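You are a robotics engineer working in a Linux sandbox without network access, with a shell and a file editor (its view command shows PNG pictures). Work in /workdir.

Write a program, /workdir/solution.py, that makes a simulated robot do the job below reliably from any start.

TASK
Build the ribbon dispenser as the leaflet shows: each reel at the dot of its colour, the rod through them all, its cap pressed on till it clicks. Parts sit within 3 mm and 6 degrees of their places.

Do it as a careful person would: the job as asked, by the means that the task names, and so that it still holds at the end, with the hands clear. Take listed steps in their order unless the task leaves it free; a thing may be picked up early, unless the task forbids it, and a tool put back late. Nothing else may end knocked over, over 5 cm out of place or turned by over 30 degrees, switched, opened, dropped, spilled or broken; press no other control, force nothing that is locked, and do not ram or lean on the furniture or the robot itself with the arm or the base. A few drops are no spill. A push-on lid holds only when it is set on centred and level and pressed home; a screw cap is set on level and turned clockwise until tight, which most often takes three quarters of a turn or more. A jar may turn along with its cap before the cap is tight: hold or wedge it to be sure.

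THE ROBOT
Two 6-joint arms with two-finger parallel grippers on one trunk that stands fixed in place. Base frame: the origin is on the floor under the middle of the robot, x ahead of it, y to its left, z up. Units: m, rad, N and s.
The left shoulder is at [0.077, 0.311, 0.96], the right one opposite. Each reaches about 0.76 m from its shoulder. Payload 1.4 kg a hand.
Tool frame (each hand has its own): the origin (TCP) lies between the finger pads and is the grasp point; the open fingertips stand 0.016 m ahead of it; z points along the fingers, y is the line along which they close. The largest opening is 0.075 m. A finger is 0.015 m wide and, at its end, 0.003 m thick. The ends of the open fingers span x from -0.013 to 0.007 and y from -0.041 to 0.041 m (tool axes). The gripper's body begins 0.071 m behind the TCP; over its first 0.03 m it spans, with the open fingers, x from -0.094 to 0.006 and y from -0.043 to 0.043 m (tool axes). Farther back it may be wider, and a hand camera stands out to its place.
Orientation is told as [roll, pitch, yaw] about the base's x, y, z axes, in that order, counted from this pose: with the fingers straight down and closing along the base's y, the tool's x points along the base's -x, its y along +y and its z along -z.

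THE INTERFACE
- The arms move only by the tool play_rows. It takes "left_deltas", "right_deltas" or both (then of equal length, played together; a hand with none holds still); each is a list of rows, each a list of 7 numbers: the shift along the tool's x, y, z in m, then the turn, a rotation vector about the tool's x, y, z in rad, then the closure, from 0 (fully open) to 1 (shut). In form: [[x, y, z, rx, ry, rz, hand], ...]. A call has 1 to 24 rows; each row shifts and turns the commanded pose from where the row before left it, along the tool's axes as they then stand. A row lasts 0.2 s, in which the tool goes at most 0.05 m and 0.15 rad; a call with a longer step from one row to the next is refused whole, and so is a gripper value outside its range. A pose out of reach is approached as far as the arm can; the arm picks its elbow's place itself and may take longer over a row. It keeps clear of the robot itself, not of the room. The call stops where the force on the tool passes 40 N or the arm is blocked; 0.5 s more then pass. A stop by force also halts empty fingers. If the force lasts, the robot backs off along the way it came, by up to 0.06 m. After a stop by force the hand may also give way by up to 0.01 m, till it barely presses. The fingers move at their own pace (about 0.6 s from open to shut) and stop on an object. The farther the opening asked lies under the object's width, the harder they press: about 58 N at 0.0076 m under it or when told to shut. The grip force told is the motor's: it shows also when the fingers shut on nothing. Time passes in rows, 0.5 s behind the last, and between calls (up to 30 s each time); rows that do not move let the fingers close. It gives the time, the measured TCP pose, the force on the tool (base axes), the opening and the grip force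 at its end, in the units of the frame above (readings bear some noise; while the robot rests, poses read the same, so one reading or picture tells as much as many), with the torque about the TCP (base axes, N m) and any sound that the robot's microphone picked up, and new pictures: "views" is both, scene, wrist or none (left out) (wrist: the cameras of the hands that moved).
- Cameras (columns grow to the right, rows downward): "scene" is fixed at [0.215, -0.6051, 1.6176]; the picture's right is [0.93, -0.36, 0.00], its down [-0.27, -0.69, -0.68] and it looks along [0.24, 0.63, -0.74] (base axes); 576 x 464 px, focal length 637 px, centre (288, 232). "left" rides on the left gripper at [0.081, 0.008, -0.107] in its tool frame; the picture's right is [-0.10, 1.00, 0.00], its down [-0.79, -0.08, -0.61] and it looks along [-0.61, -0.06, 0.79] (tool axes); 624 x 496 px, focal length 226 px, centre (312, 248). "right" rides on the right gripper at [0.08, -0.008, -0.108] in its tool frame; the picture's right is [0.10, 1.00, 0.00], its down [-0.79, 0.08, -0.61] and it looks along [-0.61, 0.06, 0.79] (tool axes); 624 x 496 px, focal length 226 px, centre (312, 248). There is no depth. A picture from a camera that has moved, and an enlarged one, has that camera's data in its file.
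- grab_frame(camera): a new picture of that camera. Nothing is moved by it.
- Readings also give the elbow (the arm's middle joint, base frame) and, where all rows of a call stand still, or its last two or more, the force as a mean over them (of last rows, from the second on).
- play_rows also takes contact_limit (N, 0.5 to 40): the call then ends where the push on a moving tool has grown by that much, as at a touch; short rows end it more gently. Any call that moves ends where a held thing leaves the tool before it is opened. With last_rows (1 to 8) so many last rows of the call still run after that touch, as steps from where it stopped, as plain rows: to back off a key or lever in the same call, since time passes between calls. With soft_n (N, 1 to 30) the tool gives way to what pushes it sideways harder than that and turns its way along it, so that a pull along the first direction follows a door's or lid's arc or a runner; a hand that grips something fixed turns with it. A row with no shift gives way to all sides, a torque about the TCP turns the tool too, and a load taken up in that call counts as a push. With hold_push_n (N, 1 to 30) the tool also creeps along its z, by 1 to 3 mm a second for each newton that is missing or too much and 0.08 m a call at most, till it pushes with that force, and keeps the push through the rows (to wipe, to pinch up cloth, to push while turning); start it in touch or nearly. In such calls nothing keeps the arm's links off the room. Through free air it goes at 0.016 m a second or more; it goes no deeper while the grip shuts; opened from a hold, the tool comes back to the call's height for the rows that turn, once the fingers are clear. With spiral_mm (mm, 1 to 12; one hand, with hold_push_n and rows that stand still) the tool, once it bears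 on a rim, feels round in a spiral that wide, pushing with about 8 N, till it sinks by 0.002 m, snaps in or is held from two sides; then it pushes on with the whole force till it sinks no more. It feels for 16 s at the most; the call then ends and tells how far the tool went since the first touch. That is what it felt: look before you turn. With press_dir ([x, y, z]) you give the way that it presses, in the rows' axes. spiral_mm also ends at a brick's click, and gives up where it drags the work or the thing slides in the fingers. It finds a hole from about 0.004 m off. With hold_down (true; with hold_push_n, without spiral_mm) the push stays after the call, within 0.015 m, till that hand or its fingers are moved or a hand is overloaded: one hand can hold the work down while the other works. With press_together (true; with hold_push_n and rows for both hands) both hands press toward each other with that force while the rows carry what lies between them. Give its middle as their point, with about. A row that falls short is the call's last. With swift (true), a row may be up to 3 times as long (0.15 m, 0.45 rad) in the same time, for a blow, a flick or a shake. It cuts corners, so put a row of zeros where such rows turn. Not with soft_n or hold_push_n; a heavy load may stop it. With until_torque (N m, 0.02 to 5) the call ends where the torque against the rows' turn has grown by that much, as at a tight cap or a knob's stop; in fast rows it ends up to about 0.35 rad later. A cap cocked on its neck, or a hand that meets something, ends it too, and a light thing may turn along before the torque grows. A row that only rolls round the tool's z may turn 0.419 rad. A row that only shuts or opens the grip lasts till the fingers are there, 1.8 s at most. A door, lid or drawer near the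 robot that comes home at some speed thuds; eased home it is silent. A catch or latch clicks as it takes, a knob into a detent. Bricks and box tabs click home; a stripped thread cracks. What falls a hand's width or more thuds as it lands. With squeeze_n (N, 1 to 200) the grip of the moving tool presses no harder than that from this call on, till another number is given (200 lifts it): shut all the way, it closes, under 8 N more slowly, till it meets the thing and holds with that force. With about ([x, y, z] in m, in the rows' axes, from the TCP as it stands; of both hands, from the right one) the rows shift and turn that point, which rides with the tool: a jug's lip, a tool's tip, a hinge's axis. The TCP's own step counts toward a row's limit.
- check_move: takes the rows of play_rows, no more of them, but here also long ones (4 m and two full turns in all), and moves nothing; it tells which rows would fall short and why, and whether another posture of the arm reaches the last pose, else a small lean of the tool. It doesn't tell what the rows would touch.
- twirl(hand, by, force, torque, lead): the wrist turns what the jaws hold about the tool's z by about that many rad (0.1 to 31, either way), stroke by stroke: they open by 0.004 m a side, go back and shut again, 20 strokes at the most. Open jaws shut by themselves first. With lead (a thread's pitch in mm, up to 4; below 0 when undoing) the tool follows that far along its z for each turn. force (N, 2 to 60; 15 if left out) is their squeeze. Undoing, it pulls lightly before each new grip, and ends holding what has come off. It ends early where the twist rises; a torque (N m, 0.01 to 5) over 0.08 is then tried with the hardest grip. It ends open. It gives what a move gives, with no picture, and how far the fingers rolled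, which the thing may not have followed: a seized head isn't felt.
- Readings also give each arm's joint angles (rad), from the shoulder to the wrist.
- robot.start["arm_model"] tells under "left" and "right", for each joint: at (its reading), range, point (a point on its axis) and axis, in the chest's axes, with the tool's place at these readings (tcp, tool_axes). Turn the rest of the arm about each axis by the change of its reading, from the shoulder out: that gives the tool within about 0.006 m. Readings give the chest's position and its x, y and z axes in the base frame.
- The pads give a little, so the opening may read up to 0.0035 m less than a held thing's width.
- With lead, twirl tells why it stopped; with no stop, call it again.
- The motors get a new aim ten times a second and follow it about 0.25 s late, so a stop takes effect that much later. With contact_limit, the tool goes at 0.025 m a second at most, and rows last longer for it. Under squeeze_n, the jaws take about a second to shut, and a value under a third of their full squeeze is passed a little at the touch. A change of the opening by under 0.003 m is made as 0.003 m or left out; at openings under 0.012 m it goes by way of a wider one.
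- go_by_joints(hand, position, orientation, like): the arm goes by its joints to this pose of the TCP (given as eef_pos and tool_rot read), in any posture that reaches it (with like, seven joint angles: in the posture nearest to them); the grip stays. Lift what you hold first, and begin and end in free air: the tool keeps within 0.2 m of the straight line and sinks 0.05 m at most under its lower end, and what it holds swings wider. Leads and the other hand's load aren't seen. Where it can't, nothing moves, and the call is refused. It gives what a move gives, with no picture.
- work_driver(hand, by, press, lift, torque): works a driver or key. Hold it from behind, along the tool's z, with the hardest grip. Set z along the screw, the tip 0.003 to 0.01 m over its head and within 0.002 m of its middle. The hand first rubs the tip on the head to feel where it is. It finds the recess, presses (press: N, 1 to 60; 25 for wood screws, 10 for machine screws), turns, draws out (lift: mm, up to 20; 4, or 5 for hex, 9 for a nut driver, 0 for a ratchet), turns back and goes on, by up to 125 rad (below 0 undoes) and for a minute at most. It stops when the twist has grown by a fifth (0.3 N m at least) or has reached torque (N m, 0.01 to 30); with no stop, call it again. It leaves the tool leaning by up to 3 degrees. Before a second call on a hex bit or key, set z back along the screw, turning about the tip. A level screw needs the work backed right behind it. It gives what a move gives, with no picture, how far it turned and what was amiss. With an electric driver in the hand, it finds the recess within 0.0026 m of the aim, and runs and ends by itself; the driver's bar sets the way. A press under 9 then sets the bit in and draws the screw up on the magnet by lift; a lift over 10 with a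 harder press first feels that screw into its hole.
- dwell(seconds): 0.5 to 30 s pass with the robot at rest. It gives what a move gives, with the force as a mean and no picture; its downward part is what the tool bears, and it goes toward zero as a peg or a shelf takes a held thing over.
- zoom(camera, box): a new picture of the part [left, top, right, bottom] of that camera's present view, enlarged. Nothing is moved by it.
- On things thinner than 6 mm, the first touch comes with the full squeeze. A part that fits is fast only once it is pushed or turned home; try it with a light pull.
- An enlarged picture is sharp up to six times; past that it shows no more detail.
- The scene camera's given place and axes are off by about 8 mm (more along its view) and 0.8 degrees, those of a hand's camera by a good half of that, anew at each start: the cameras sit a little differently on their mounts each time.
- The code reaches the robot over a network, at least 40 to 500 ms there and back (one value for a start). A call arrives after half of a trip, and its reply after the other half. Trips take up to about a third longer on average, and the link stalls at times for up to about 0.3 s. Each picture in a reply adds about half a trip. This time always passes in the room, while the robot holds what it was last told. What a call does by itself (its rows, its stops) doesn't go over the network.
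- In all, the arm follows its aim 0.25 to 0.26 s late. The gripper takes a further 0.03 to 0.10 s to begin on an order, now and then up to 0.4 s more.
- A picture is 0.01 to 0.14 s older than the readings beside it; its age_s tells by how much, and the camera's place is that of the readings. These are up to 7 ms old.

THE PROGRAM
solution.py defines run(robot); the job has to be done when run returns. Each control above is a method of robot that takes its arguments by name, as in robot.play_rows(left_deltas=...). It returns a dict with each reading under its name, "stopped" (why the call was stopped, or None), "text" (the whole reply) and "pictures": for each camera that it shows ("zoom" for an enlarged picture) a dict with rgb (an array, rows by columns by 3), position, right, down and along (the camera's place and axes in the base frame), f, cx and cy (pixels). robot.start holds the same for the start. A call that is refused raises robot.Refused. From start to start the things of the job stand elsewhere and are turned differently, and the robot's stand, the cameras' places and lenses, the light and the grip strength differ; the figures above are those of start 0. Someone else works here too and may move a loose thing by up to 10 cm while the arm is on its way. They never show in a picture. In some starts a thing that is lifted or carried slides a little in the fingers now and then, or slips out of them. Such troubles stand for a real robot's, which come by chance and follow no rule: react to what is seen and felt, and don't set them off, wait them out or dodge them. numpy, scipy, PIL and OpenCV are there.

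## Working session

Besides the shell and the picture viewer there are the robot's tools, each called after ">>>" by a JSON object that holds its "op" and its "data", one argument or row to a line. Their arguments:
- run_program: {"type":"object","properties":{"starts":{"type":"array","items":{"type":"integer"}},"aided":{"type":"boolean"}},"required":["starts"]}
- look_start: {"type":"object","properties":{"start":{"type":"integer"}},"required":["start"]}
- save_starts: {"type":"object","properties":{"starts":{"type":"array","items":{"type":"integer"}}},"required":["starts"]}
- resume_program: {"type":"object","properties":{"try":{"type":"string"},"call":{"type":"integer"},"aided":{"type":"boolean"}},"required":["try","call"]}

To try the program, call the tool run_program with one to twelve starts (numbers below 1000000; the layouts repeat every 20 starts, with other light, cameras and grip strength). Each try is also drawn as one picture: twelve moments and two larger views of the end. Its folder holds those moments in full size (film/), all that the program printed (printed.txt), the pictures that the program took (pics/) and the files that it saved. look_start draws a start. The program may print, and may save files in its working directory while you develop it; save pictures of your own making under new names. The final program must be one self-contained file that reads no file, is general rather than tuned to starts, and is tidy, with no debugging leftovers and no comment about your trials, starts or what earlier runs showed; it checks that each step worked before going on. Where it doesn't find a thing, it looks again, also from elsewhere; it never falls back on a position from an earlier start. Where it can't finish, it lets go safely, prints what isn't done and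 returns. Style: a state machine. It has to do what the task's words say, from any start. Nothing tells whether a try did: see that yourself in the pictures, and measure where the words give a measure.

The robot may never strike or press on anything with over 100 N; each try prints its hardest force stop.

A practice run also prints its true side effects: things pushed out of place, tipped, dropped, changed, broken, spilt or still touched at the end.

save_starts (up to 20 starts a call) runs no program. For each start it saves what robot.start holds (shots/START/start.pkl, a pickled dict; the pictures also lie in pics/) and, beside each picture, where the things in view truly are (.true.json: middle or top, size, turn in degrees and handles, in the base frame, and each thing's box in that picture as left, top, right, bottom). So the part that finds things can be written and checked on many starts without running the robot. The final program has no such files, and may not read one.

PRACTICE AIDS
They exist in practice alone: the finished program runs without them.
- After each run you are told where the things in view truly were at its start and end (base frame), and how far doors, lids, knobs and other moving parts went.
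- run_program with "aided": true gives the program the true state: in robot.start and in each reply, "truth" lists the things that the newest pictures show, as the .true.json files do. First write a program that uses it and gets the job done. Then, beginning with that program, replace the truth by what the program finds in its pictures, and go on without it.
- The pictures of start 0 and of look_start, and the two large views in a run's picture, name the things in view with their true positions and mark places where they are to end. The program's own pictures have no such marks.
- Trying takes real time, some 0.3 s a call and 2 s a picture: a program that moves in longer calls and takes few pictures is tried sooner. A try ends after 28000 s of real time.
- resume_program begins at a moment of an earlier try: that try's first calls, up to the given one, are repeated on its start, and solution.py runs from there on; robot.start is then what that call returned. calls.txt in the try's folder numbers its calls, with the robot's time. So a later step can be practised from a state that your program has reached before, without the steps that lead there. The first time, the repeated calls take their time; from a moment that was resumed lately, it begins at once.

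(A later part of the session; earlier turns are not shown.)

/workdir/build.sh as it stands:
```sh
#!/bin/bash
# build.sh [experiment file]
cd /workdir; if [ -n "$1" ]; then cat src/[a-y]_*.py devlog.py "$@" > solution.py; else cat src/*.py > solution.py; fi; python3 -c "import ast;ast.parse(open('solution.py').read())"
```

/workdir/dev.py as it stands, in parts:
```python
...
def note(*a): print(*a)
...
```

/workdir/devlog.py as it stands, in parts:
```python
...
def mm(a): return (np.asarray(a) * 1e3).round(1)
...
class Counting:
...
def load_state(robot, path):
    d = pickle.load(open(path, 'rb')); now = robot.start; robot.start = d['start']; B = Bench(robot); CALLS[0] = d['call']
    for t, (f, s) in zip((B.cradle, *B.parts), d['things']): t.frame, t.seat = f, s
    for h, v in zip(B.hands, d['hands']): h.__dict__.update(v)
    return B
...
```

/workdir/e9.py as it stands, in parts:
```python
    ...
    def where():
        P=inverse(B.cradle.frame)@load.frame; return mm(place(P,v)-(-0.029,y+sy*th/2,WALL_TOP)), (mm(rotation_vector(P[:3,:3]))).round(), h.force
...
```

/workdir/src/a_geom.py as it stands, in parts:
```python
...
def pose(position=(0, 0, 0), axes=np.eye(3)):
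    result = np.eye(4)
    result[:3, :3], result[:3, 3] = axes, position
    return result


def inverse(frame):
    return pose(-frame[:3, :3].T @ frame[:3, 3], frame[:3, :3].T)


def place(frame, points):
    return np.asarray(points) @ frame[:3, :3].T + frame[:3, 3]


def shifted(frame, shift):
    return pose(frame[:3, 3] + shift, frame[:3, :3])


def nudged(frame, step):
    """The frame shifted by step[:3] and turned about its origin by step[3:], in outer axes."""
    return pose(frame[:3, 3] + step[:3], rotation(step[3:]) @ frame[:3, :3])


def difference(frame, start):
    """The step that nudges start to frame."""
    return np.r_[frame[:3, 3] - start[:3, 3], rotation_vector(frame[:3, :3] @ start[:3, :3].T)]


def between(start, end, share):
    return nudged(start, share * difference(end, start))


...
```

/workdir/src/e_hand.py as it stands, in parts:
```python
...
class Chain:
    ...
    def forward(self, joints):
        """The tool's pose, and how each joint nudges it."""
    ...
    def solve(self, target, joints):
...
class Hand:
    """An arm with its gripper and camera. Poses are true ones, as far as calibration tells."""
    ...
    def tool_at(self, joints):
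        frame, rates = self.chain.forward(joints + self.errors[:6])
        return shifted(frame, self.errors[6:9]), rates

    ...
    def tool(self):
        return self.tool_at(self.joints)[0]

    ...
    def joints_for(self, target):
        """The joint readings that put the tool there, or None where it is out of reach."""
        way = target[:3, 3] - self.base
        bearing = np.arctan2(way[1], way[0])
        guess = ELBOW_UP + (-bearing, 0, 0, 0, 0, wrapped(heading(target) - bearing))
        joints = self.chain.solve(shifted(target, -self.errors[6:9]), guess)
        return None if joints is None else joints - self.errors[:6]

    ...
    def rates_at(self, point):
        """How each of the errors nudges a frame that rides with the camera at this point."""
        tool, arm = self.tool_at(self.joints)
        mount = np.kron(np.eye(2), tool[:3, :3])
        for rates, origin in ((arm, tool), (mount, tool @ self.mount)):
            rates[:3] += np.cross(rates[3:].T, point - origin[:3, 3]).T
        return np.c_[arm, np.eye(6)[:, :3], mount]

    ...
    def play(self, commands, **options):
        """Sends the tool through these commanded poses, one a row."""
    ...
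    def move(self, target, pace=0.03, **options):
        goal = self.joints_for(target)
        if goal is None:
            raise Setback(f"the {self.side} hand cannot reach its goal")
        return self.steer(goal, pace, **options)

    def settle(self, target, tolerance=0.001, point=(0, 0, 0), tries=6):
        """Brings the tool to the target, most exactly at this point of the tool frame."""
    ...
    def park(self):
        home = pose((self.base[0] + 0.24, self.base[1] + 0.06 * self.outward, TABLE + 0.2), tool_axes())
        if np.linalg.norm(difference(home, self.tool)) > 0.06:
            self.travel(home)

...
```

```bash
cd /workdir; cat > e10.py <<'EOF'
def run(robot):
    robot=Counting(robot); B=load_state(robot,'/workdir/runs/012_start3/state_hover.pkl'); L,R=B.hands; h=R
    L.command=L.chain.forward(L.joints)[0]; L.park()
    note('friction',mm(h.friction))
    T=shifted(h.tool,0.012*Z); goal=h.joints_for(T); tip=pose((0,0,0.05))
    def rep(tag):
        J=h.chain.forward(h.joints)[1]; tau=J.T@np.r_[h.force,h.reply['right_wrist_torque']]
        note(tag,'err',mm(difference(h.tool@tip,T@tip)[:3]),'q-goal',mm(h.joints-goal),'cmd-q',mm(h.chain.solve(h.command,h.joints)-h.joints),'tau',tau)
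    rep('start')
    for back,pace in [((0,0.002,0.008),0.002),((0,0.002,0.008),0.004),((0,0.002,0.015),0.005),((0,0.002,0.008),0.001)]:
        note('--',back,pace)
        for k in range(4):
            h.move(shifted(T,back),0.006,free=False); h.move(T,pace,free=False); rep('ilc')
    note('-- settle')
    for k in range(6):
        h.settle(T,0.0001,point=(0,0,0.05),tries=1); rep('set')
EOF
./build.sh e10.py
```

```text
(no output)
```

>>> {"op": "resume_program", "data": {
  "try": "012_start3",
  "call": 149
}}

```text
start 3: the program ran to its end; ended at 348 s after 39 calls; force stops 0; side effects: ribbon dispenser wall0 is still touched; picture: runs/014_start3/film.png
truly, at the start (base frame, m): dispenser cradle middle [0.531, 0.042, 0.755], turned 55.0 degrees; end board middle [0.54, 0.24, 0.773], turned -90.0 degrees; end board middle [0.54, -0.14, 0.773], turned -90.0 degrees; divider middle [0.355, -0.14, 0.767], turned -90.0 degrees; divider middle [0.355, -0.195, 0.767], turned -90.0 degrees; divider middle [0.355, -0.25, 0.767], turned -90.0 degrees; divider middle [0.45, -0.17, 0.767], turned -90.0 degrees; divider middle [0.45, -0.225, 0.767], turned -90.0 degrees; red satin reel middle [0.45, 0.302, 0.765], turned 180.0 degrees; orange satin reel middle [0.355, 0.24, 0.765], turned 180.0 degrees; yellow satin reel middle [0.45, 0.364, 0.765], turned 180.0 degrees; green satin reel middle [0.355, 0.364, 0.765], turned 180.0 degrees; blue satin reel middle [0.45, 0.24, 0.765], turned 180.0 degrees; purple satin reel middle [0.355, 0.302, 0.765], turned 180.0 degrees; reel rod middle [0.355, 0.055, 0.756], turned -90.0 degrees; rod cap middle [0.54, -0.23, 0.749], turned 90.0 degrees
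truly, at the end (base frame, m): dispenser cradle middle [0.435, 0.024, 0.755], turned -91.0 degrees; end board middle [0.54, 0.24, 0.773], turned -90.0 degrees; end board middle [0.54, -0.14, 0.773], turned -90.0 degrees; divider middle [0.433, -0.009, 0.816], turned -91.0 degrees; divider middle [0.355, -0.195, 0.767], turned -90.0 degrees; divider middle [0.355, -0.25, 0.767], turned -90.0 degrees; divider middle [0.45, -0.17, 0.767], turned -90.0 degrees; divider middle [0.45, -0.225, 0.767], turned -90.0 degrees; red satin reel middle [0.45, 0.302, 0.765], turned 180.0 degrees; orange satin reel middle [0.355, 0.24, 0.765], turned 180.0 degrees; yellow satin reel middle [0.45, 0.364, 0.765], turned 180.0 degrees; green satin reel middle [0.355, 0.364, 0.765], turned 180.0 degrees; blue satin reel middle [0.45, 0.24, 0.765], turned 180.0 degrees; purple satin reel middle [0.355, 0.302, 0.765], turned 180.0 degrees; reel rod middle [0.355, 0.055, 0.756], turned -90.0 degrees; rod cap middle [0.54, -0.23, 0.749], turned 90.0 degrees
```

```bash
cd /workdir; cut -c1-250 runs/014_start3/notes.txt | sed 's/  */ /g'
```

```text
[150] friction [4.8 9.6 7.5 3.7 9. 8.5]
[150] start err [ 0. 0. -12.] q-goal [ 0. 9.3 30.6 -39.9 0. 0. ] cmd-q [ 1.1 -10.7 -2.9 -1.6 -0.2 -0.7] tau [ 0.02 1.29 1.56 0.99 0.06 -0.11]
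[150] -- (0, 0.002, 0.008) 0.002
[152] ilc err [-0.8 0.6 -1. ] q-goal [ 1.5 -1.7 7.3 -6. -0.6 2.4] cmd-q [-6.2 9.5 0.2 2.2 4.5 -8.6] tau [-0.05 0.1 -0.43 -0.55 0.03 0.08]
[154] ilc err [-1.3 0.3 0.1] q-goal [ 2.1 -2.7 4.8 -0.5 0.5 3.1] cmd-q [ -6.7 2.1 2.7 -3.2 0.6 -10.8] tau [-0.16 -0.2 -0.97 -0.99 0.04 0.14]
[156] ilc err [0. 1.1 1.3] q-goal [ 1.2 -2.7 -0.1 -0.3 -1. 2.9] cmd-q [-5.8 9.3 7.6 -3.4 4.3 -8.7] tau [ 0.53 -0.27 -0.59 -0.53 -0.23 0.14]
[158] ilc err [-0.6 1.5 -0. ] q-goal [ 2. -2.3 4.3 -5. -2.4 1.8] cmd-q [-6.8 5.7 3.2 1.3 -4.5 -8.7] tau [-0.4 -0.21 -0.98 -1. 0.12 0.05]
[158] -- (0, 0.002, 0.008) 0.004
[160] ilc err [-2.9 -0.5 -2.3] q-goal [ 1.6 -4.1 17.1 -7.3 -2.5 2.8] cmd-q [-6.2 13. -9.7 3.6 -1.6 -8.8] tau [ 0.13 -0.3 -0.18 0. -0.03 0.06]
[162] ilc err [-0.7 1. 0.5] q-goal [ 0.9 -2.5 2.9 -1.8 -3.7 0.8] cmd-q [-5.5 8.7 4.6 -1.9 1.1 -5.8] tau [ 0.28 0.01 0.12 0.12 -0.1 0.04]
[164] ilc err [-0.8 0.2 0.2] q-goal [ 1.9 -3.5 5.7 -2.2 1.7 2.8] cmd-q [-6.3 9.4 1.7 -1.5 -5.3 -9.6] tau [ 0.08 -0.23 -0.46 -0.38 -0.06 0.07]
[166] ilc err [0.2 1.2 0.8] q-goal [ 1.7 -3.6 3.4 -4.6 0.1 1.4] cmd-q [-6.5 6.6 4.1 0.8 -4. -8.1] tau [-0.08 -1.16 -2.13 -1.72 -0.03 0.25]
[166] -- (0, 0.002, 0.015) 0.005
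[168] ilc err [-0.3 0.5 0.8] q-goal [ 1.4 -3.5 3.3 -1.8 0.4 0.2] cmd-q [-6. 11.6 4.2 -1.9 -2.4 -6.5] tau [-0.03 -0.27 -0.73 -0.66 -0.03 0.11]
[170] ilc err [-0.7 0.6 0.6] q-goal [ 1.5 -2.2 1.8 -0. -0.7 0.4] cmd-q [-6.1 9.9 5.7 -3.7 1.1 -1.7] tau [-0.27 -0.78 -1.32 -1.03 0.07 0.13]
[172] ilc err [-1. -0. 0.2] q-goal [ 1.3 -2.3 3.6 0.2 0.4 1.3] cmd-q [-6. 6.8 3.8 -3.9 -3.7 -9. ] tau [-0.01 -0.27 -0.49 -0.38 -0.05 0.09]
[174] ilc err [-1.8 -0.8 -1.9] q-goal [ 0.4 -4.4 15.7 -8.2 -0.9 0.5] cmd-q [-5. 6.8 -8.3 4.5 3.8 -6.3] tau [-0.05 -0.75 -1.52 -1.29 0.01 0.17]
[174] -- (0, 0.002, 0.008) 0.001
[176] ilc err [-0.9 -0. -1.3] q-goal [ 0.7 -3.8 12.3 -9. -0.7 0.6] cmd-q [-5.2 11.1 -4.9 5.3 4.7 -6.4] tau [ 0.01 -0.3 -0.63 -0.53 -0. 0.09]
[178] ilc err [-2.5 -1.5 -2.5] q-goal [-1.1 -2.8 15.7 -5.7 -3.8 1.2] cmd-q [-3.6 11. -8.2 2. -1.1 -8.1] tau [-0.17 0.82 1.08 0.73 0.13 -0.08]
[180] ilc err [-2.2 -1. -4.6] q-goal [ -0.1 -6.4 30.5 -22. -2.4 1.9] cmd-q [ -4.4 15.5 -23. 18.3 -4.8 -8.9] tau [-0.08 -0.28 -0.96 -0.91 0.03 0.14]
[182] ilc err [-0.5 0.4 1.1] q-goal [-0.9 -5.4 5.6 -2.2 -4.4 2. ] cmd-q [-3.6 13.3 1.8 -1.6 -0.5 -8. ] tau [ 0.19 -0.56 -0.72 -0.48 -0.1 0.07]
[182] -- settle
[183] set err [-0. 0.8 0.8] q-goal [ 0.2 -3.1 2.8 -2.6 -2.4 2.9] cmd-q [-2.9 8.9 -5.2 0.2 -0.8 -0.4] tau [ 0.34 -0.12 0.08 0.19 -0.15 0.01]
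[184] set err [-0. 0.6 0.8] q-goal [-0.2 -3.8 4. -3.1 -2.4 2.6] cmd-q [-2.6 4.5 2. 0.2 0. 0.1] tau [-0. -0.5 -1. -0.84 -0.04 0.15]
[185] set err [-0.2 0.3 0.3] q-goal [-0.4 -5.3 8.8 -6.5 -2.4 2.3] cmd-q [-2. 5.7 -1. 1.3 0. 0.1] tau [ 0.2 -0.81 -1.19 -0.85 -0.11 0.14]
[186] set err [-0.1 0.1 0.4] q-goal [-1.2 -4.1 6.3 -4.3 -3. 2.6] cmd-q [-1.3 2.2 0.1 -0.9 0.2 -0.1] tau [-0.11 -0.55 -0.9 -0.68 0.02 0.05]
[187] set err [-0.2 0.2 0.3] q-goal [-1. -4.2 6.8 -4.8 -3. 2.9] cmd-q [-0.7 3.7 -1.6 0.2 -0. -0.1] tau [-0.07 0.15 -0.28 -0.4 0.01 0.05]
[188] set err [-0.1 0. 0.3] q-goal [-1.4 -4.4 7.2 -4.9 -3. 2.4] cmd-q [-1. 2.8 -1.3 0.1 0. 0.2] tau [-0.23 0.02 -0.22 -0.28 0.06 0. ]
```

```bash
cd /workdir; cat > e10.py <<'EOF'
def run(robot):
    robot=Counting(robot); B=load_state(robot,'/workdir/runs/012_start3/state_hover.pkl'); L,R=B.hands; h=R
    L.command=L.chain.forward(L.joints)[0]; L.park()
    h.move(shifted(h.tool,0.02*Z)); C=h.command; q0=h.chain.solve(C,h.joints); note('q',q0)
    def go(a,b,n,still=0): h.play([shifted(C,(a+(b-a)*k/n)*Z) for k in range(1,n+1)]+[shifted(C,b*Z)]*still); return mm(h.joints-q0)[1:4].round().astype(int)
    for d,n,still in [(0.015,1,0),(0.015,3,0),(0.015,8,0),(0.015,20,0),(0.015,3,5),(0.04,2,0)]:
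        out=[]
        for k in range(6):
            u=go(0,d,2); out.append(go(d,0,n,still))
        note('down',d,n,still,*out)
    note('still',*[go(0,0,10) for k in range(4)])
    note('tiny',*[go(0.0002*(k%2),0.0002*((k+1)%2),10) for k in range(6)])
    note('creep 1mm',*[go(-0.001*k,-0.001*(k+1),1) for k in range(14)])
    note('creep up',*[go(-0.014+0.001*k,-0.014+0.001*(k+1),1) for k in range(22)])
EOF
./build.sh e10.py
```

```text
(no output)
```

>>> {"op": "resume_program", "data": {
  "try": "012_start3",
  "call": 149
}}

```text
start 3: the program ran to its end; ended at 472 s after 120 calls; force stops 0; side effects: ribbon dispenser wall0 is still touched; picture: runs/015_start3/film.png
truly, at the start (base frame, m): dispenser cradle middle [0.531, 0.042, 0.755], turned 55.0 degrees; end board middle [0.54, 0.24, 0.773], turned -90.0 degrees; end board middle [0.54, -0.14, 0.773], turned -90.0 degrees; divider middle [0.355, -0.14, 0.767], turned -90.0 degrees; divider middle [0.355, -0.195, 0.767], turned -90.0 degrees; divider middle [0.355, -0.25, 0.767], turned -90.0 degrees; divider middle [0.45, -0.17, 0.767], turned -90.0 degrees; divider middle [0.45, -0.225, 0.767], turned -90.0 degrees; red satin reel middle [0.45, 0.302, 0.765], turned 180.0 degrees; orange satin reel middle [0.355, 0.24, 0.765], turned 180.0 degrees; yellow satin reel middle [0.45, 0.364, 0.765], turned 180.0 degrees; green satin reel middle [0.355, 0.364, 0.765], turned 180.0 degrees; blue satin reel middle [0.45, 0.24, 0.765], turned 180.0 degrees; purple satin reel middle [0.355, 0.302, 0.765], turned 180.0 degrees; reel rod middle [0.355, 0.055, 0.756], turned -90.0 degrees; rod cap middle [0.54, -0.23, 0.749], turned 90.0 degrees
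truly, at the end (base frame, m): dispenser cradle middle [0.435, 0.024, 0.755], turned -91.0 degrees; end board middle [0.54, 0.24, 0.773], turned -90.0 degrees; end board middle [0.54, -0.14, 0.773], turned -90.0 degrees; divider middle [0.429, -0.007, 0.842], turned -91.0 degrees; divider middle [0.355, -0.195, 0.767], turned -90.0 degrees; divider middle [0.355, -0.25, 0.767], turned -90.0 degrees; divider middle [0.45, -0.17, 0.767], turned -90.0 degrees; divider middle [0.45, -0.225, 0.767], turned -90.0 degrees; red satin reel middle [0.45, 0.302, 0.765], turned 180.0 degrees; orange satin reel middle [0.355, 0.24, 0.765], turned 180.0 degrees; yellow satin reel middle [0.45, 0.364, 0.765], turned 180.0 degrees; green satin reel middle [0.355, 0.364, 0.765], turned 180.0 degrees; blue satin reel middle [0.45, 0.24, 0.765], turned 180.0 degrees; purple satin reel middle [0.355, 0.302, 0.765], turned 180.0 degrees; reel rod middle [0.355, 0.055, 0.756], turned -90.0 degrees; rod cap middle [0.54, -0.23, 0.749], turned 90.0 degrees
```

```bash
cd /workdir; cut -c1-450 runs/015_start3/notes.txt | sed 's/  */ /g'
```

```text
[151] q [0.62 0.95 0.94 1.16 1.6 0.63]
[163] down 0.015 1 0 [ 1 -2 0] [-2 3 -5] [ 2 -11 5] [-4 9 -6] [-4 7 -4] [-9 11 -6]
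[175] down 0.015 3 0 [-8 -3 3] [-9 -2 4] [-11 4 -3] [-8 -6 4] [-8 -6 7] [-8 -4 5]
[187] down 0.015 8 0 [-12 1 0] [-11 10 -4] [-10 5 0] [-13 21 -11] [-13 22 -12] [-13 30 -15]
[199] down 0.015 20 0 [-16 25 -9] [-18 34 -14] [-24 31 -11] [-25 31 -8] [-26 27 -3] [-26 27 0]
[211] down 0.015 3 5 [-29 23 1] [-30 21 2] [-32 34 -2] [-32 22 2] [-32 26 -1] [-36 31 -5]
[223] down 0.04 2 0 [-32 12 6] [-33 26 -4] [-33 9 8] [-36 42 -9] [-43 43 -14] [-42 30 -4]
[227] still [-41 29 -2] [-41 30 -3] [-41 30 -2] [-42 32 -4]
[233] tiny [-42 32 -4] [-42 33 -5] [-40 30 -2] [-40 32 -3] [-40 32 -4] [-41 33 -4]
[247] creep 1mm [-41 34 -7] [-43 43 -16] [-42 43 -16] [-42 43 -17] [-42 43 -17] [-41 47 -23] [-41 47 -24] [-42 58 -32] [-41 57 -34] [-41 57 -35] [-42 67 -42] [-40 64 -43] [-42 72 -50] [-40 74 -52]
[269] creep up [-40 74 -52] [-41 75 -53] [-41 75 -52] [-41 73 -48] [-43 76 -50] [-43 76 -50] [-41 72 -45] [-39 69 -40] [-42 65 -35] [-40 63 -32] [-41 55 -26] [-42 54 -23] [-42 53 -23] [-40 50 -17] [-41 46 -15] [-41 47 -15] [-41 40 -8] [-40 37 -5] [-40 33 2] [-40 27 8] [-40 25 10] [-41 26 10]
```

```bash
cd /workdir; cat >> devlog.py <<'EOF'
_steer = Hand.steer
TRACE = [False]
def _traced(self, goal, *a, **k):
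    q0, c0 = self.joints, self.chain.solve(self.command, self.joints)
    r = _steer(self, goal, *a, **k)
    if TRACE[0]: note('      steer want', mm(goal - q0).round(), 'got', mm(self.joints - q0).round(), 'miss mm', mm(self.tool[:3, 3] - self.tool_at(goal)[0][:3, 3]))
    return r
Hand.steer = _traced
EOF
cat > e10.py <<'EOF'
def run(robot):
    robot=Counting(robot); B=load_state(robot,'/workdir/runs/012_start3/state_hover.pkl'); L,R=B.hands; h=R
    L.command=L.chain.forward(L.joints)[0]; L.park(); T=shifted(h.tool,0.006*Z); TRACE[0]=True
    rng=np.random.default_rng(0)
    for k in range(8):
        G=shifted(T,rng.uniform(-.003,.003,3))
        TRACE[0]=False; h.move(shifted(G,0.02*Z),0.008);TRACE[0]=True; note('==');h.move(G,0.008); note(h.settle(G,0.0008,point=(0,0,.05)))
EOF
./build.sh e10.py
```

```text
(no output)
```

>>> {"op": "resume_program", "data": {
  "try": "012_start3",
  "call": 149
}}

```text
start 3: the program ran to its end; ended at 349 s after 50 calls; force stops 0; side effects: ribbon dispenser wall0 is still touched; picture: runs/016_start3/film.png
truly, at the start (base frame, m): dispenser cradle middle [0.531, 0.042, 0.755], turned 55.0 degrees; end board middle [0.54, 0.24, 0.773], turned -90.0 degrees; end board middle [0.54, -0.14, 0.773], turned -90.0 degrees; divider middle [0.355, -0.14, 0.767], turned -90.0 degrees; divider middle [0.355, -0.195, 0.767], turned -90.0 degrees; divider middle [0.355, -0.25, 0.767], turned -90.0 degrees; divider middle [0.45, -0.17, 0.767], turned -90.0 degrees; divider middle [0.45, -0.225, 0.767], turned -90.0 degrees; red satin reel middle [0.45, 0.302, 0.765], turned 180.0 degrees; orange satin reel middle [0.355, 0.24, 0.765], turned 180.0 degrees; yellow satin reel middle [0.45, 0.364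, 0.765], turned 180.0 degrees; green satin reel middle [0.355, 0.364, 0.765], turned 180.0 degrees; blue satin reel middle [0.45, 0.24, 0.765], turned 180.0 degrees; purple satin reel middle [0.355, 0.302, 0.765], turned 180.0 degrees; reel rod middle [0.355, 0.055, 0.756], turned -90.0 degrees; rod cap middle [0.54, -0.23, 0.749], turned 90.0 degrees
truly, at the end (base frame, m): dispenser cradle middle [0.435, 0.024, 0.755], turned -91.0 degrees; end board middle [0.54, 0.24, 0.773], turned -90.0 degrees; end board middle [0.54, -0.14, 0.773], turned -90.0 degrees; divider middle [0.43, -0.011, 0.807], turned -91.0 degrees; divider middle [0.355, -0.195, 0.767], turned -90.0 degrees; divider middle [0.355, -0.25, 0.767], turned -90.0 degrees; divider middle [0.45, -0.17, 0.767], turned -90.0 degrees; divider middle [0.45, -0.225, 0.767], turned -90.0 degrees; red satin reel middle [0.45, 0.302, 0.765], turned 180.0 degrees; orange satin reel middle [0.355, 0.24, 0.765], turned 180.0 degrees; yellow satin reel middle [0.45, 0.364, 0.765], turned 180.0 degrees; green satin reel middle [0.355, 0.364, 0.765], turned 180.0 degrees; blue satin reel middle [0.45, 0.24, 0.765], turned 180.0 degrees; purple satin reel middle [0.355, 0.302, 0.765], turned 180.0 degrees; reel rod middle [0.355, 0.055, 0.756], turned -90.0 degrees; rod cap middle [0.54, -0.23, 0.749], turned 90.0 degrees
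```

```bash
cd /workdir; cut -c1-450 runs/016_start3/notes.txt | sed 's/  */ /g; s/\. / /g;s/\.\]/]/g;s/steer want//'
```

```text
[151] ==
[152]  [ 0 11 60 -68 1 -1] got [ 2 -3 67 -74 1 -0] miss mm [0.5 1.5 4.7]
[153]  [-2 10 1 0 0 0] got [-2 2 8 -3 2 1] miss mm [-0.2 -0.4 1.5]
[154]  [ 1 12 -16 10 0 0] got [ 1 4 -5 4 -3 -2] miss mm [-0.9 0.2 0.9]
[155]  [-2 4 -3 0 0 0] got [-1 4 -6 1 1 0] miss mm [0.3 0.5 0.8]
[156]  [-0 1 2 0 0 0] got [ 1 0 -1 1 0 1] miss mm [0.1 0.8 0.9]
[157]  [-1 1 2 0 0 0] got [-2 -2 8 -4 0 -0] miss mm [-0 -0.9 -0.4]
[158]  [ 2 6 -12 8 0 0] got [ 4 9 -19 10 0 0] miss mm [0.3 1.4 0.2]
[158] False
[159] ==
[160]  [ 1 -3 54 -66 -0 -2] got [ -1 -4 47 -55 -3 -3] miss mm [-0.6 -0.8 2.1]
[161]  [ 0 1 7 -12 0 0] got [ -0 -0 16 -17 1 1] miss mm [-0.5 -1.1 -1.7]
[162]  [ 1 -2 -2 0 0 0] got [ -1 -0 -17 6 -0 0] miss mm [2.5 0.6 2.5]
[163]  [2 2 7 0 0 0] got [ 3 3 13 -2 -1 -2] miss mm [-1.1 -0.4 -1.7]
[164]  [-1 -2 -3 0 0 0] got [-2 -2 -3 2 -0 -1] miss mm [-0.1 -0.8 -0 ]
[165]  [ 1 1 -3 0 0 0] got [ 3 1 -6 2 3 2] miss mm [0.2 0.6 0.8]
[166]  [-0 1 1 0 0 0] got [-1 -1 0 -0 -1 -1] miss mm [0.5 0.3 1 ]
[166] False
[167] ==
[168]  [ 0 11 58 -68 0 3] got [ 3 7 69 -74 -1 4] miss mm [-1.7 0.7 -0.6]
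[169]  [-4 0 -3 0 0 0] got [ -3 3 -12 8 -0 -1] miss mm [-0.1 0 0.7]
[169] True
[170] ==
[171]  [ -0 8 60 -71 1 -2] got [ 1 8 57 -65 2 1] miss mm [-1 -0.1 0.4]
[172]  [-1 3 -5 0 0 0] got [-1 2 -2 -1 -2 0] miss mm [-0.6 0 0 ]
[172] True
[173] ==
[174]  [ 0 2 58 -68 -2 3] got [ 0 2 51 -61 -3 5] miss mm [0.1 0.7 1.8]
[175]  [-1 4 -0 0 0 0] got [-1 0 1 -1 -0 -1] miss mm [0.4 0.2 1.4]
[176]  [0 3 0 0 0 0] got [ 1 0 -0 0 0 1] miss mm [0.1 0.7 1.4]
[177]  [-1 3 0 0 0 0] got [-1 9 -3 4 0 -0] miss mm [-0.7 -0.5 -2 ]
[178]  [ -0 -10 11 -9 0 0] got [ 0 -3 11 -15 2 -0] miss mm [ 0.3 0.1 -3.4]
[179]  [ 0 -11 7 0 0 0] got [ -0 -15 15 -5 -2 -0] miss mm [-0.5 -0.4 -0.3]
[179] True
[180] ==
[181]  [ 3 10 59 -71 -0 -1] got [ 3 10 44 -58 -0 -2] miss mm [0.9 0.5 3.8]
[182]  [ 0 0 15 -13 0 0] got [ -2 1 14 -13 0 -2] miss mm [ 0.7 -0.8 -0.3]
[183]  [ 2 -1 0 0 0 0] got [ 3 -0 0 2 1 1] miss mm [-0.5 -0.2 -0.2]
[183] True
[184] ==
[185]  [ 0 11 57 -69 -0 -0] got [ 3 3 62 -74 1 0] miss mm [-0.1 1.1 2 ]
[186]  [-2 4 0 0 0 0] got [-2 2 0 1 0 -0] miss mm [ 0.3 -0.1 1.1]
[187]  [ 1 3 -1 0 0 0] got [ 1 3 -3 2 -1 -0] miss mm [-0.2 0.6 0.5]
[188]  [-1 1 0 0 0 0] got [-1 -1 -2 2 1 1] miss mm [0.4 0.4 1.4]
[189]  [-0 3 1 0 0 0] got [ 1 5 2 -4 0 -1] miss mm [ 0 0.6 -1.3]
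[190]  [-1 -5 4 0 0 0] got [-2 -2 1 7 -1 -0] miss mm [-0.8 -0.8 -0.3]
[191]  [ 0 2 -6 0 0 0] got [ 1 1 -4 -7 -1 2] miss mm [ 0.6 1.3 -0.1]
[191] False
[192] ==
[193]  [ -1 11 58 -70 -2 2] got [ -2 10 59 -68 -3 2] miss mm [-0.4 -0.7 -0 ]
[194]  [ 1 2 -4 0 0 0] got [ -0 3 -15 5 -0 -2] miss mm [1.6 0.5 2.2]
[195]  [1 3 4 0 0 0] got [ 1 0 15 -9 0 0] miss mm [-0.4 -0.5 -1.7]
[196]  [ 0 -4 0 0 0 0] got [-0 -0 -3 6 -0 -0] miss mm [-0.5 -0.8 -0.6]
[197]  [ 1 1 -4 0 0 0] got [ 0 3 -18 8 -1 0] miss mm [1.2 1.1 2.4]
[198]  [ -0 -6 20 -13 0 0] got [-1 -2 9 -9 1 -0] miss mm [1.6 0.7 0.8]
[199]  [ 1 -2 6 0 0 0] got [ 1 0 17 -4 1 -1] miss mm [-1.8 -1.5 -3.3]
[199] False
```

```bash
cd /workdir; cat > e10.py <<'EOF'
def run(robot):
    robot=Counting(robot); B=load_state(robot,'/workdir/runs/012_start3/state_hover.pkl'); L,R=B.hands; h=R
    L.command=L.chain.forward(L.joints)[0]; L.park(); T=shifted(h.tool,0.008*Z); spot=pose((0,0,.05))
    rng=np.random.default_rng(0); res=collections.defaultdict(list)
    def err(G): return difference(G@spot,h.tool@spot)
    def v0(G): h.settle(G,0.00001,point=(0,0,.05),tries=1)
    def v1(G): h.move(between(h.tool,G,0.7),0.01)
    def cart(g,ang):
        def f(G):
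            e=err(G); h.play([nudged(h.command@spot,np.r_[g*e[:3],ang*e[3:]])@inverse(spot)])
        return f
    def v4(G):
        e=err(G); rates=h.rates_at(place(h.tool,(0,0,.05)))[:,:6]; d=np.linalg.solve(rates,e)
        q=h.chain.solve(h.command,h.joints); lag=q-h.joints; way=np.tanh(d/0.004)
        turn=np.where(lag*way<0,-lag*np.abs(way),0)
        h.play([h.chain.forward(q+0.8*d+turn)[0]])
    for k in range(10):
        for name,f in dict(v0=v0,v1=v1,c1=cart(1,0.5),c15=cart(1.5,0),v4=v4).items():
            G=shifted(T,rng.uniform(-.003,.003,3))
            h.move(shifted(G,0.02*Z+rng.uniform(-.005,.005,3)),0.02); h.move(G,0.008); E=[err(G)]
            for i in range(4): f(G); E.append(err(G))
            res[name].append(E)
    for n,E in res.items():
        E=np.array(E)*1e3; r=np.sqrt((E**2).mean(0)); note(n,'xy',np.hypot(r[:,0],r[:,1]),'z',r[:,2],'ang',np.linalg.norm(r[:,3:],axis=1).round())
EOF
./build.sh e10.py
```

```text
(no output)
```

>>> {"op": "resume_program", "data": {
  "try": "012_start3",
  "call": 149
}}

```text
start 3: the program ran to its end; ended at 655 s after 301 calls; force stops 0; side effects: ribbon dispenser wall0 is still touched; picture: runs/017_start3/film.png
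truly, at the start (base frame, m): dispenser cradle middle [0.531, 0.042, 0.755], turned 55.0 degrees; end board middle [0.54, 0.24, 0.773], turned -90.0 degrees; end board middle [0.54, -0.14, 0.773], turned -90.0 degrees; divider middle [0.355, -0.14, 0.767], turned -90.0 degrees; divider middle [0.355, -0.195, 0.767], turned -90.0 degrees; divider middle [0.355, -0.25, 0.767], turned -90.0 degrees; divider middle [0.45, -0.17, 0.767], turned -90.0 degrees; divider middle [0.45, -0.225, 0.767], turned -90.0 degrees; red satin reel middle [0.45, 0.302, 0.765], turned 180.0 degrees; orange satin reel middle [0.355, 0.24, 0.765], turned 180.0 degrees; yellow satin reel middle [0.45, 0.364, 0.765], turned 180.0 degrees; green satin reel middle [0.355, 0.364, 0.765], turned 180.0 degrees; blue satin reel middle [0.45, 0.24, 0.765], turned 180.0 degrees; purple satin reel middle [0.355, 0.302, 0.765], turned 180.0 degrees; reel rod middle [0.355, 0.055, 0.756], turned -90.0 degrees; rod cap middle [0.54, -0.23, 0.749], turned 90.0 degrees
truly, at the end (base frame, m): dispenser cradle middle [0.435, 0.024, 0.755], turned -91.0 degrees; end board middle [0.54, 0.24, 0.773], turned -90.0 degrees; end board middle [0.54, -0.14, 0.773], turned -90.0 degrees; divider middle [0.435, -0.009, 0.811], turned -91.0 degrees; divider middle [0.355, -0.195, 0.767], turned -90.0 degrees; divider middle [0.355, -0.25, 0.767], turned -90.0 degrees; divider middle [0.45, -0.17, 0.767], turned -90.0 degrees; divider middle [0.45, -0.225, 0.767], turned -90.0 degrees; red satin reel middle [0.45, 0.302, 0.765], turned 180.0 degrees; orange satin reel middle [0.355, 0.24, 0.765], turned 180.0 degrees; yellow satin reel middle [0.45, 0.364, 0.765], turned 180.0 degrees; green satin reel middle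 [0.355, 0.364, 0.765], turned 180.0 degrees; blue satin reel middle [0.45, 0.24, 0.765], turned 180.0 degrees; purple satin reel middle [0.355, 0.302, 0.765], turned 180.0 degrees; reel rod middle [0.355, 0.055, 0.756], turned -90.0 degrees; rod cap middle [0.54, -0.23, 0.749], turned 90.0 degrees
```

```bash
cd /workdir; cut -c1-450 runs/017_start3/notes.txt | sed 's/  */ /g'
```

```text
[450] v0 xy [1.65 1.98 1.86 1.64 1.72] z [3.06 2.12 2.1 1.6 1.97] ang [7. 7. 6. 6. 6.]
[450] v1 xy [1.83 1.41 1.25 0.89 0.67] z [2.82 1.63 1.72 1.07 1.04] ang [8. 5. 4. 3. 2.]
[450] c1 xy [2.31 2.08 1.6 1.35 1.75] z [2.5 3.41 2.6 1.92 1.93] ang [7. 8. 7. 7. 8.]
[450] c15 xy [1.81 1.48 1.67 2.02 2.19] z [1.83 2.7 1.42 3.21 4.44] ang [ 8. 11. 10. 11. 14.]
[450] v4 xy [2.36 1.97 1.46 1.67 1.95] z [2.54 3.13 2.53 2.32 2.21] ang [9. 8. 6. 6. 7.]
```

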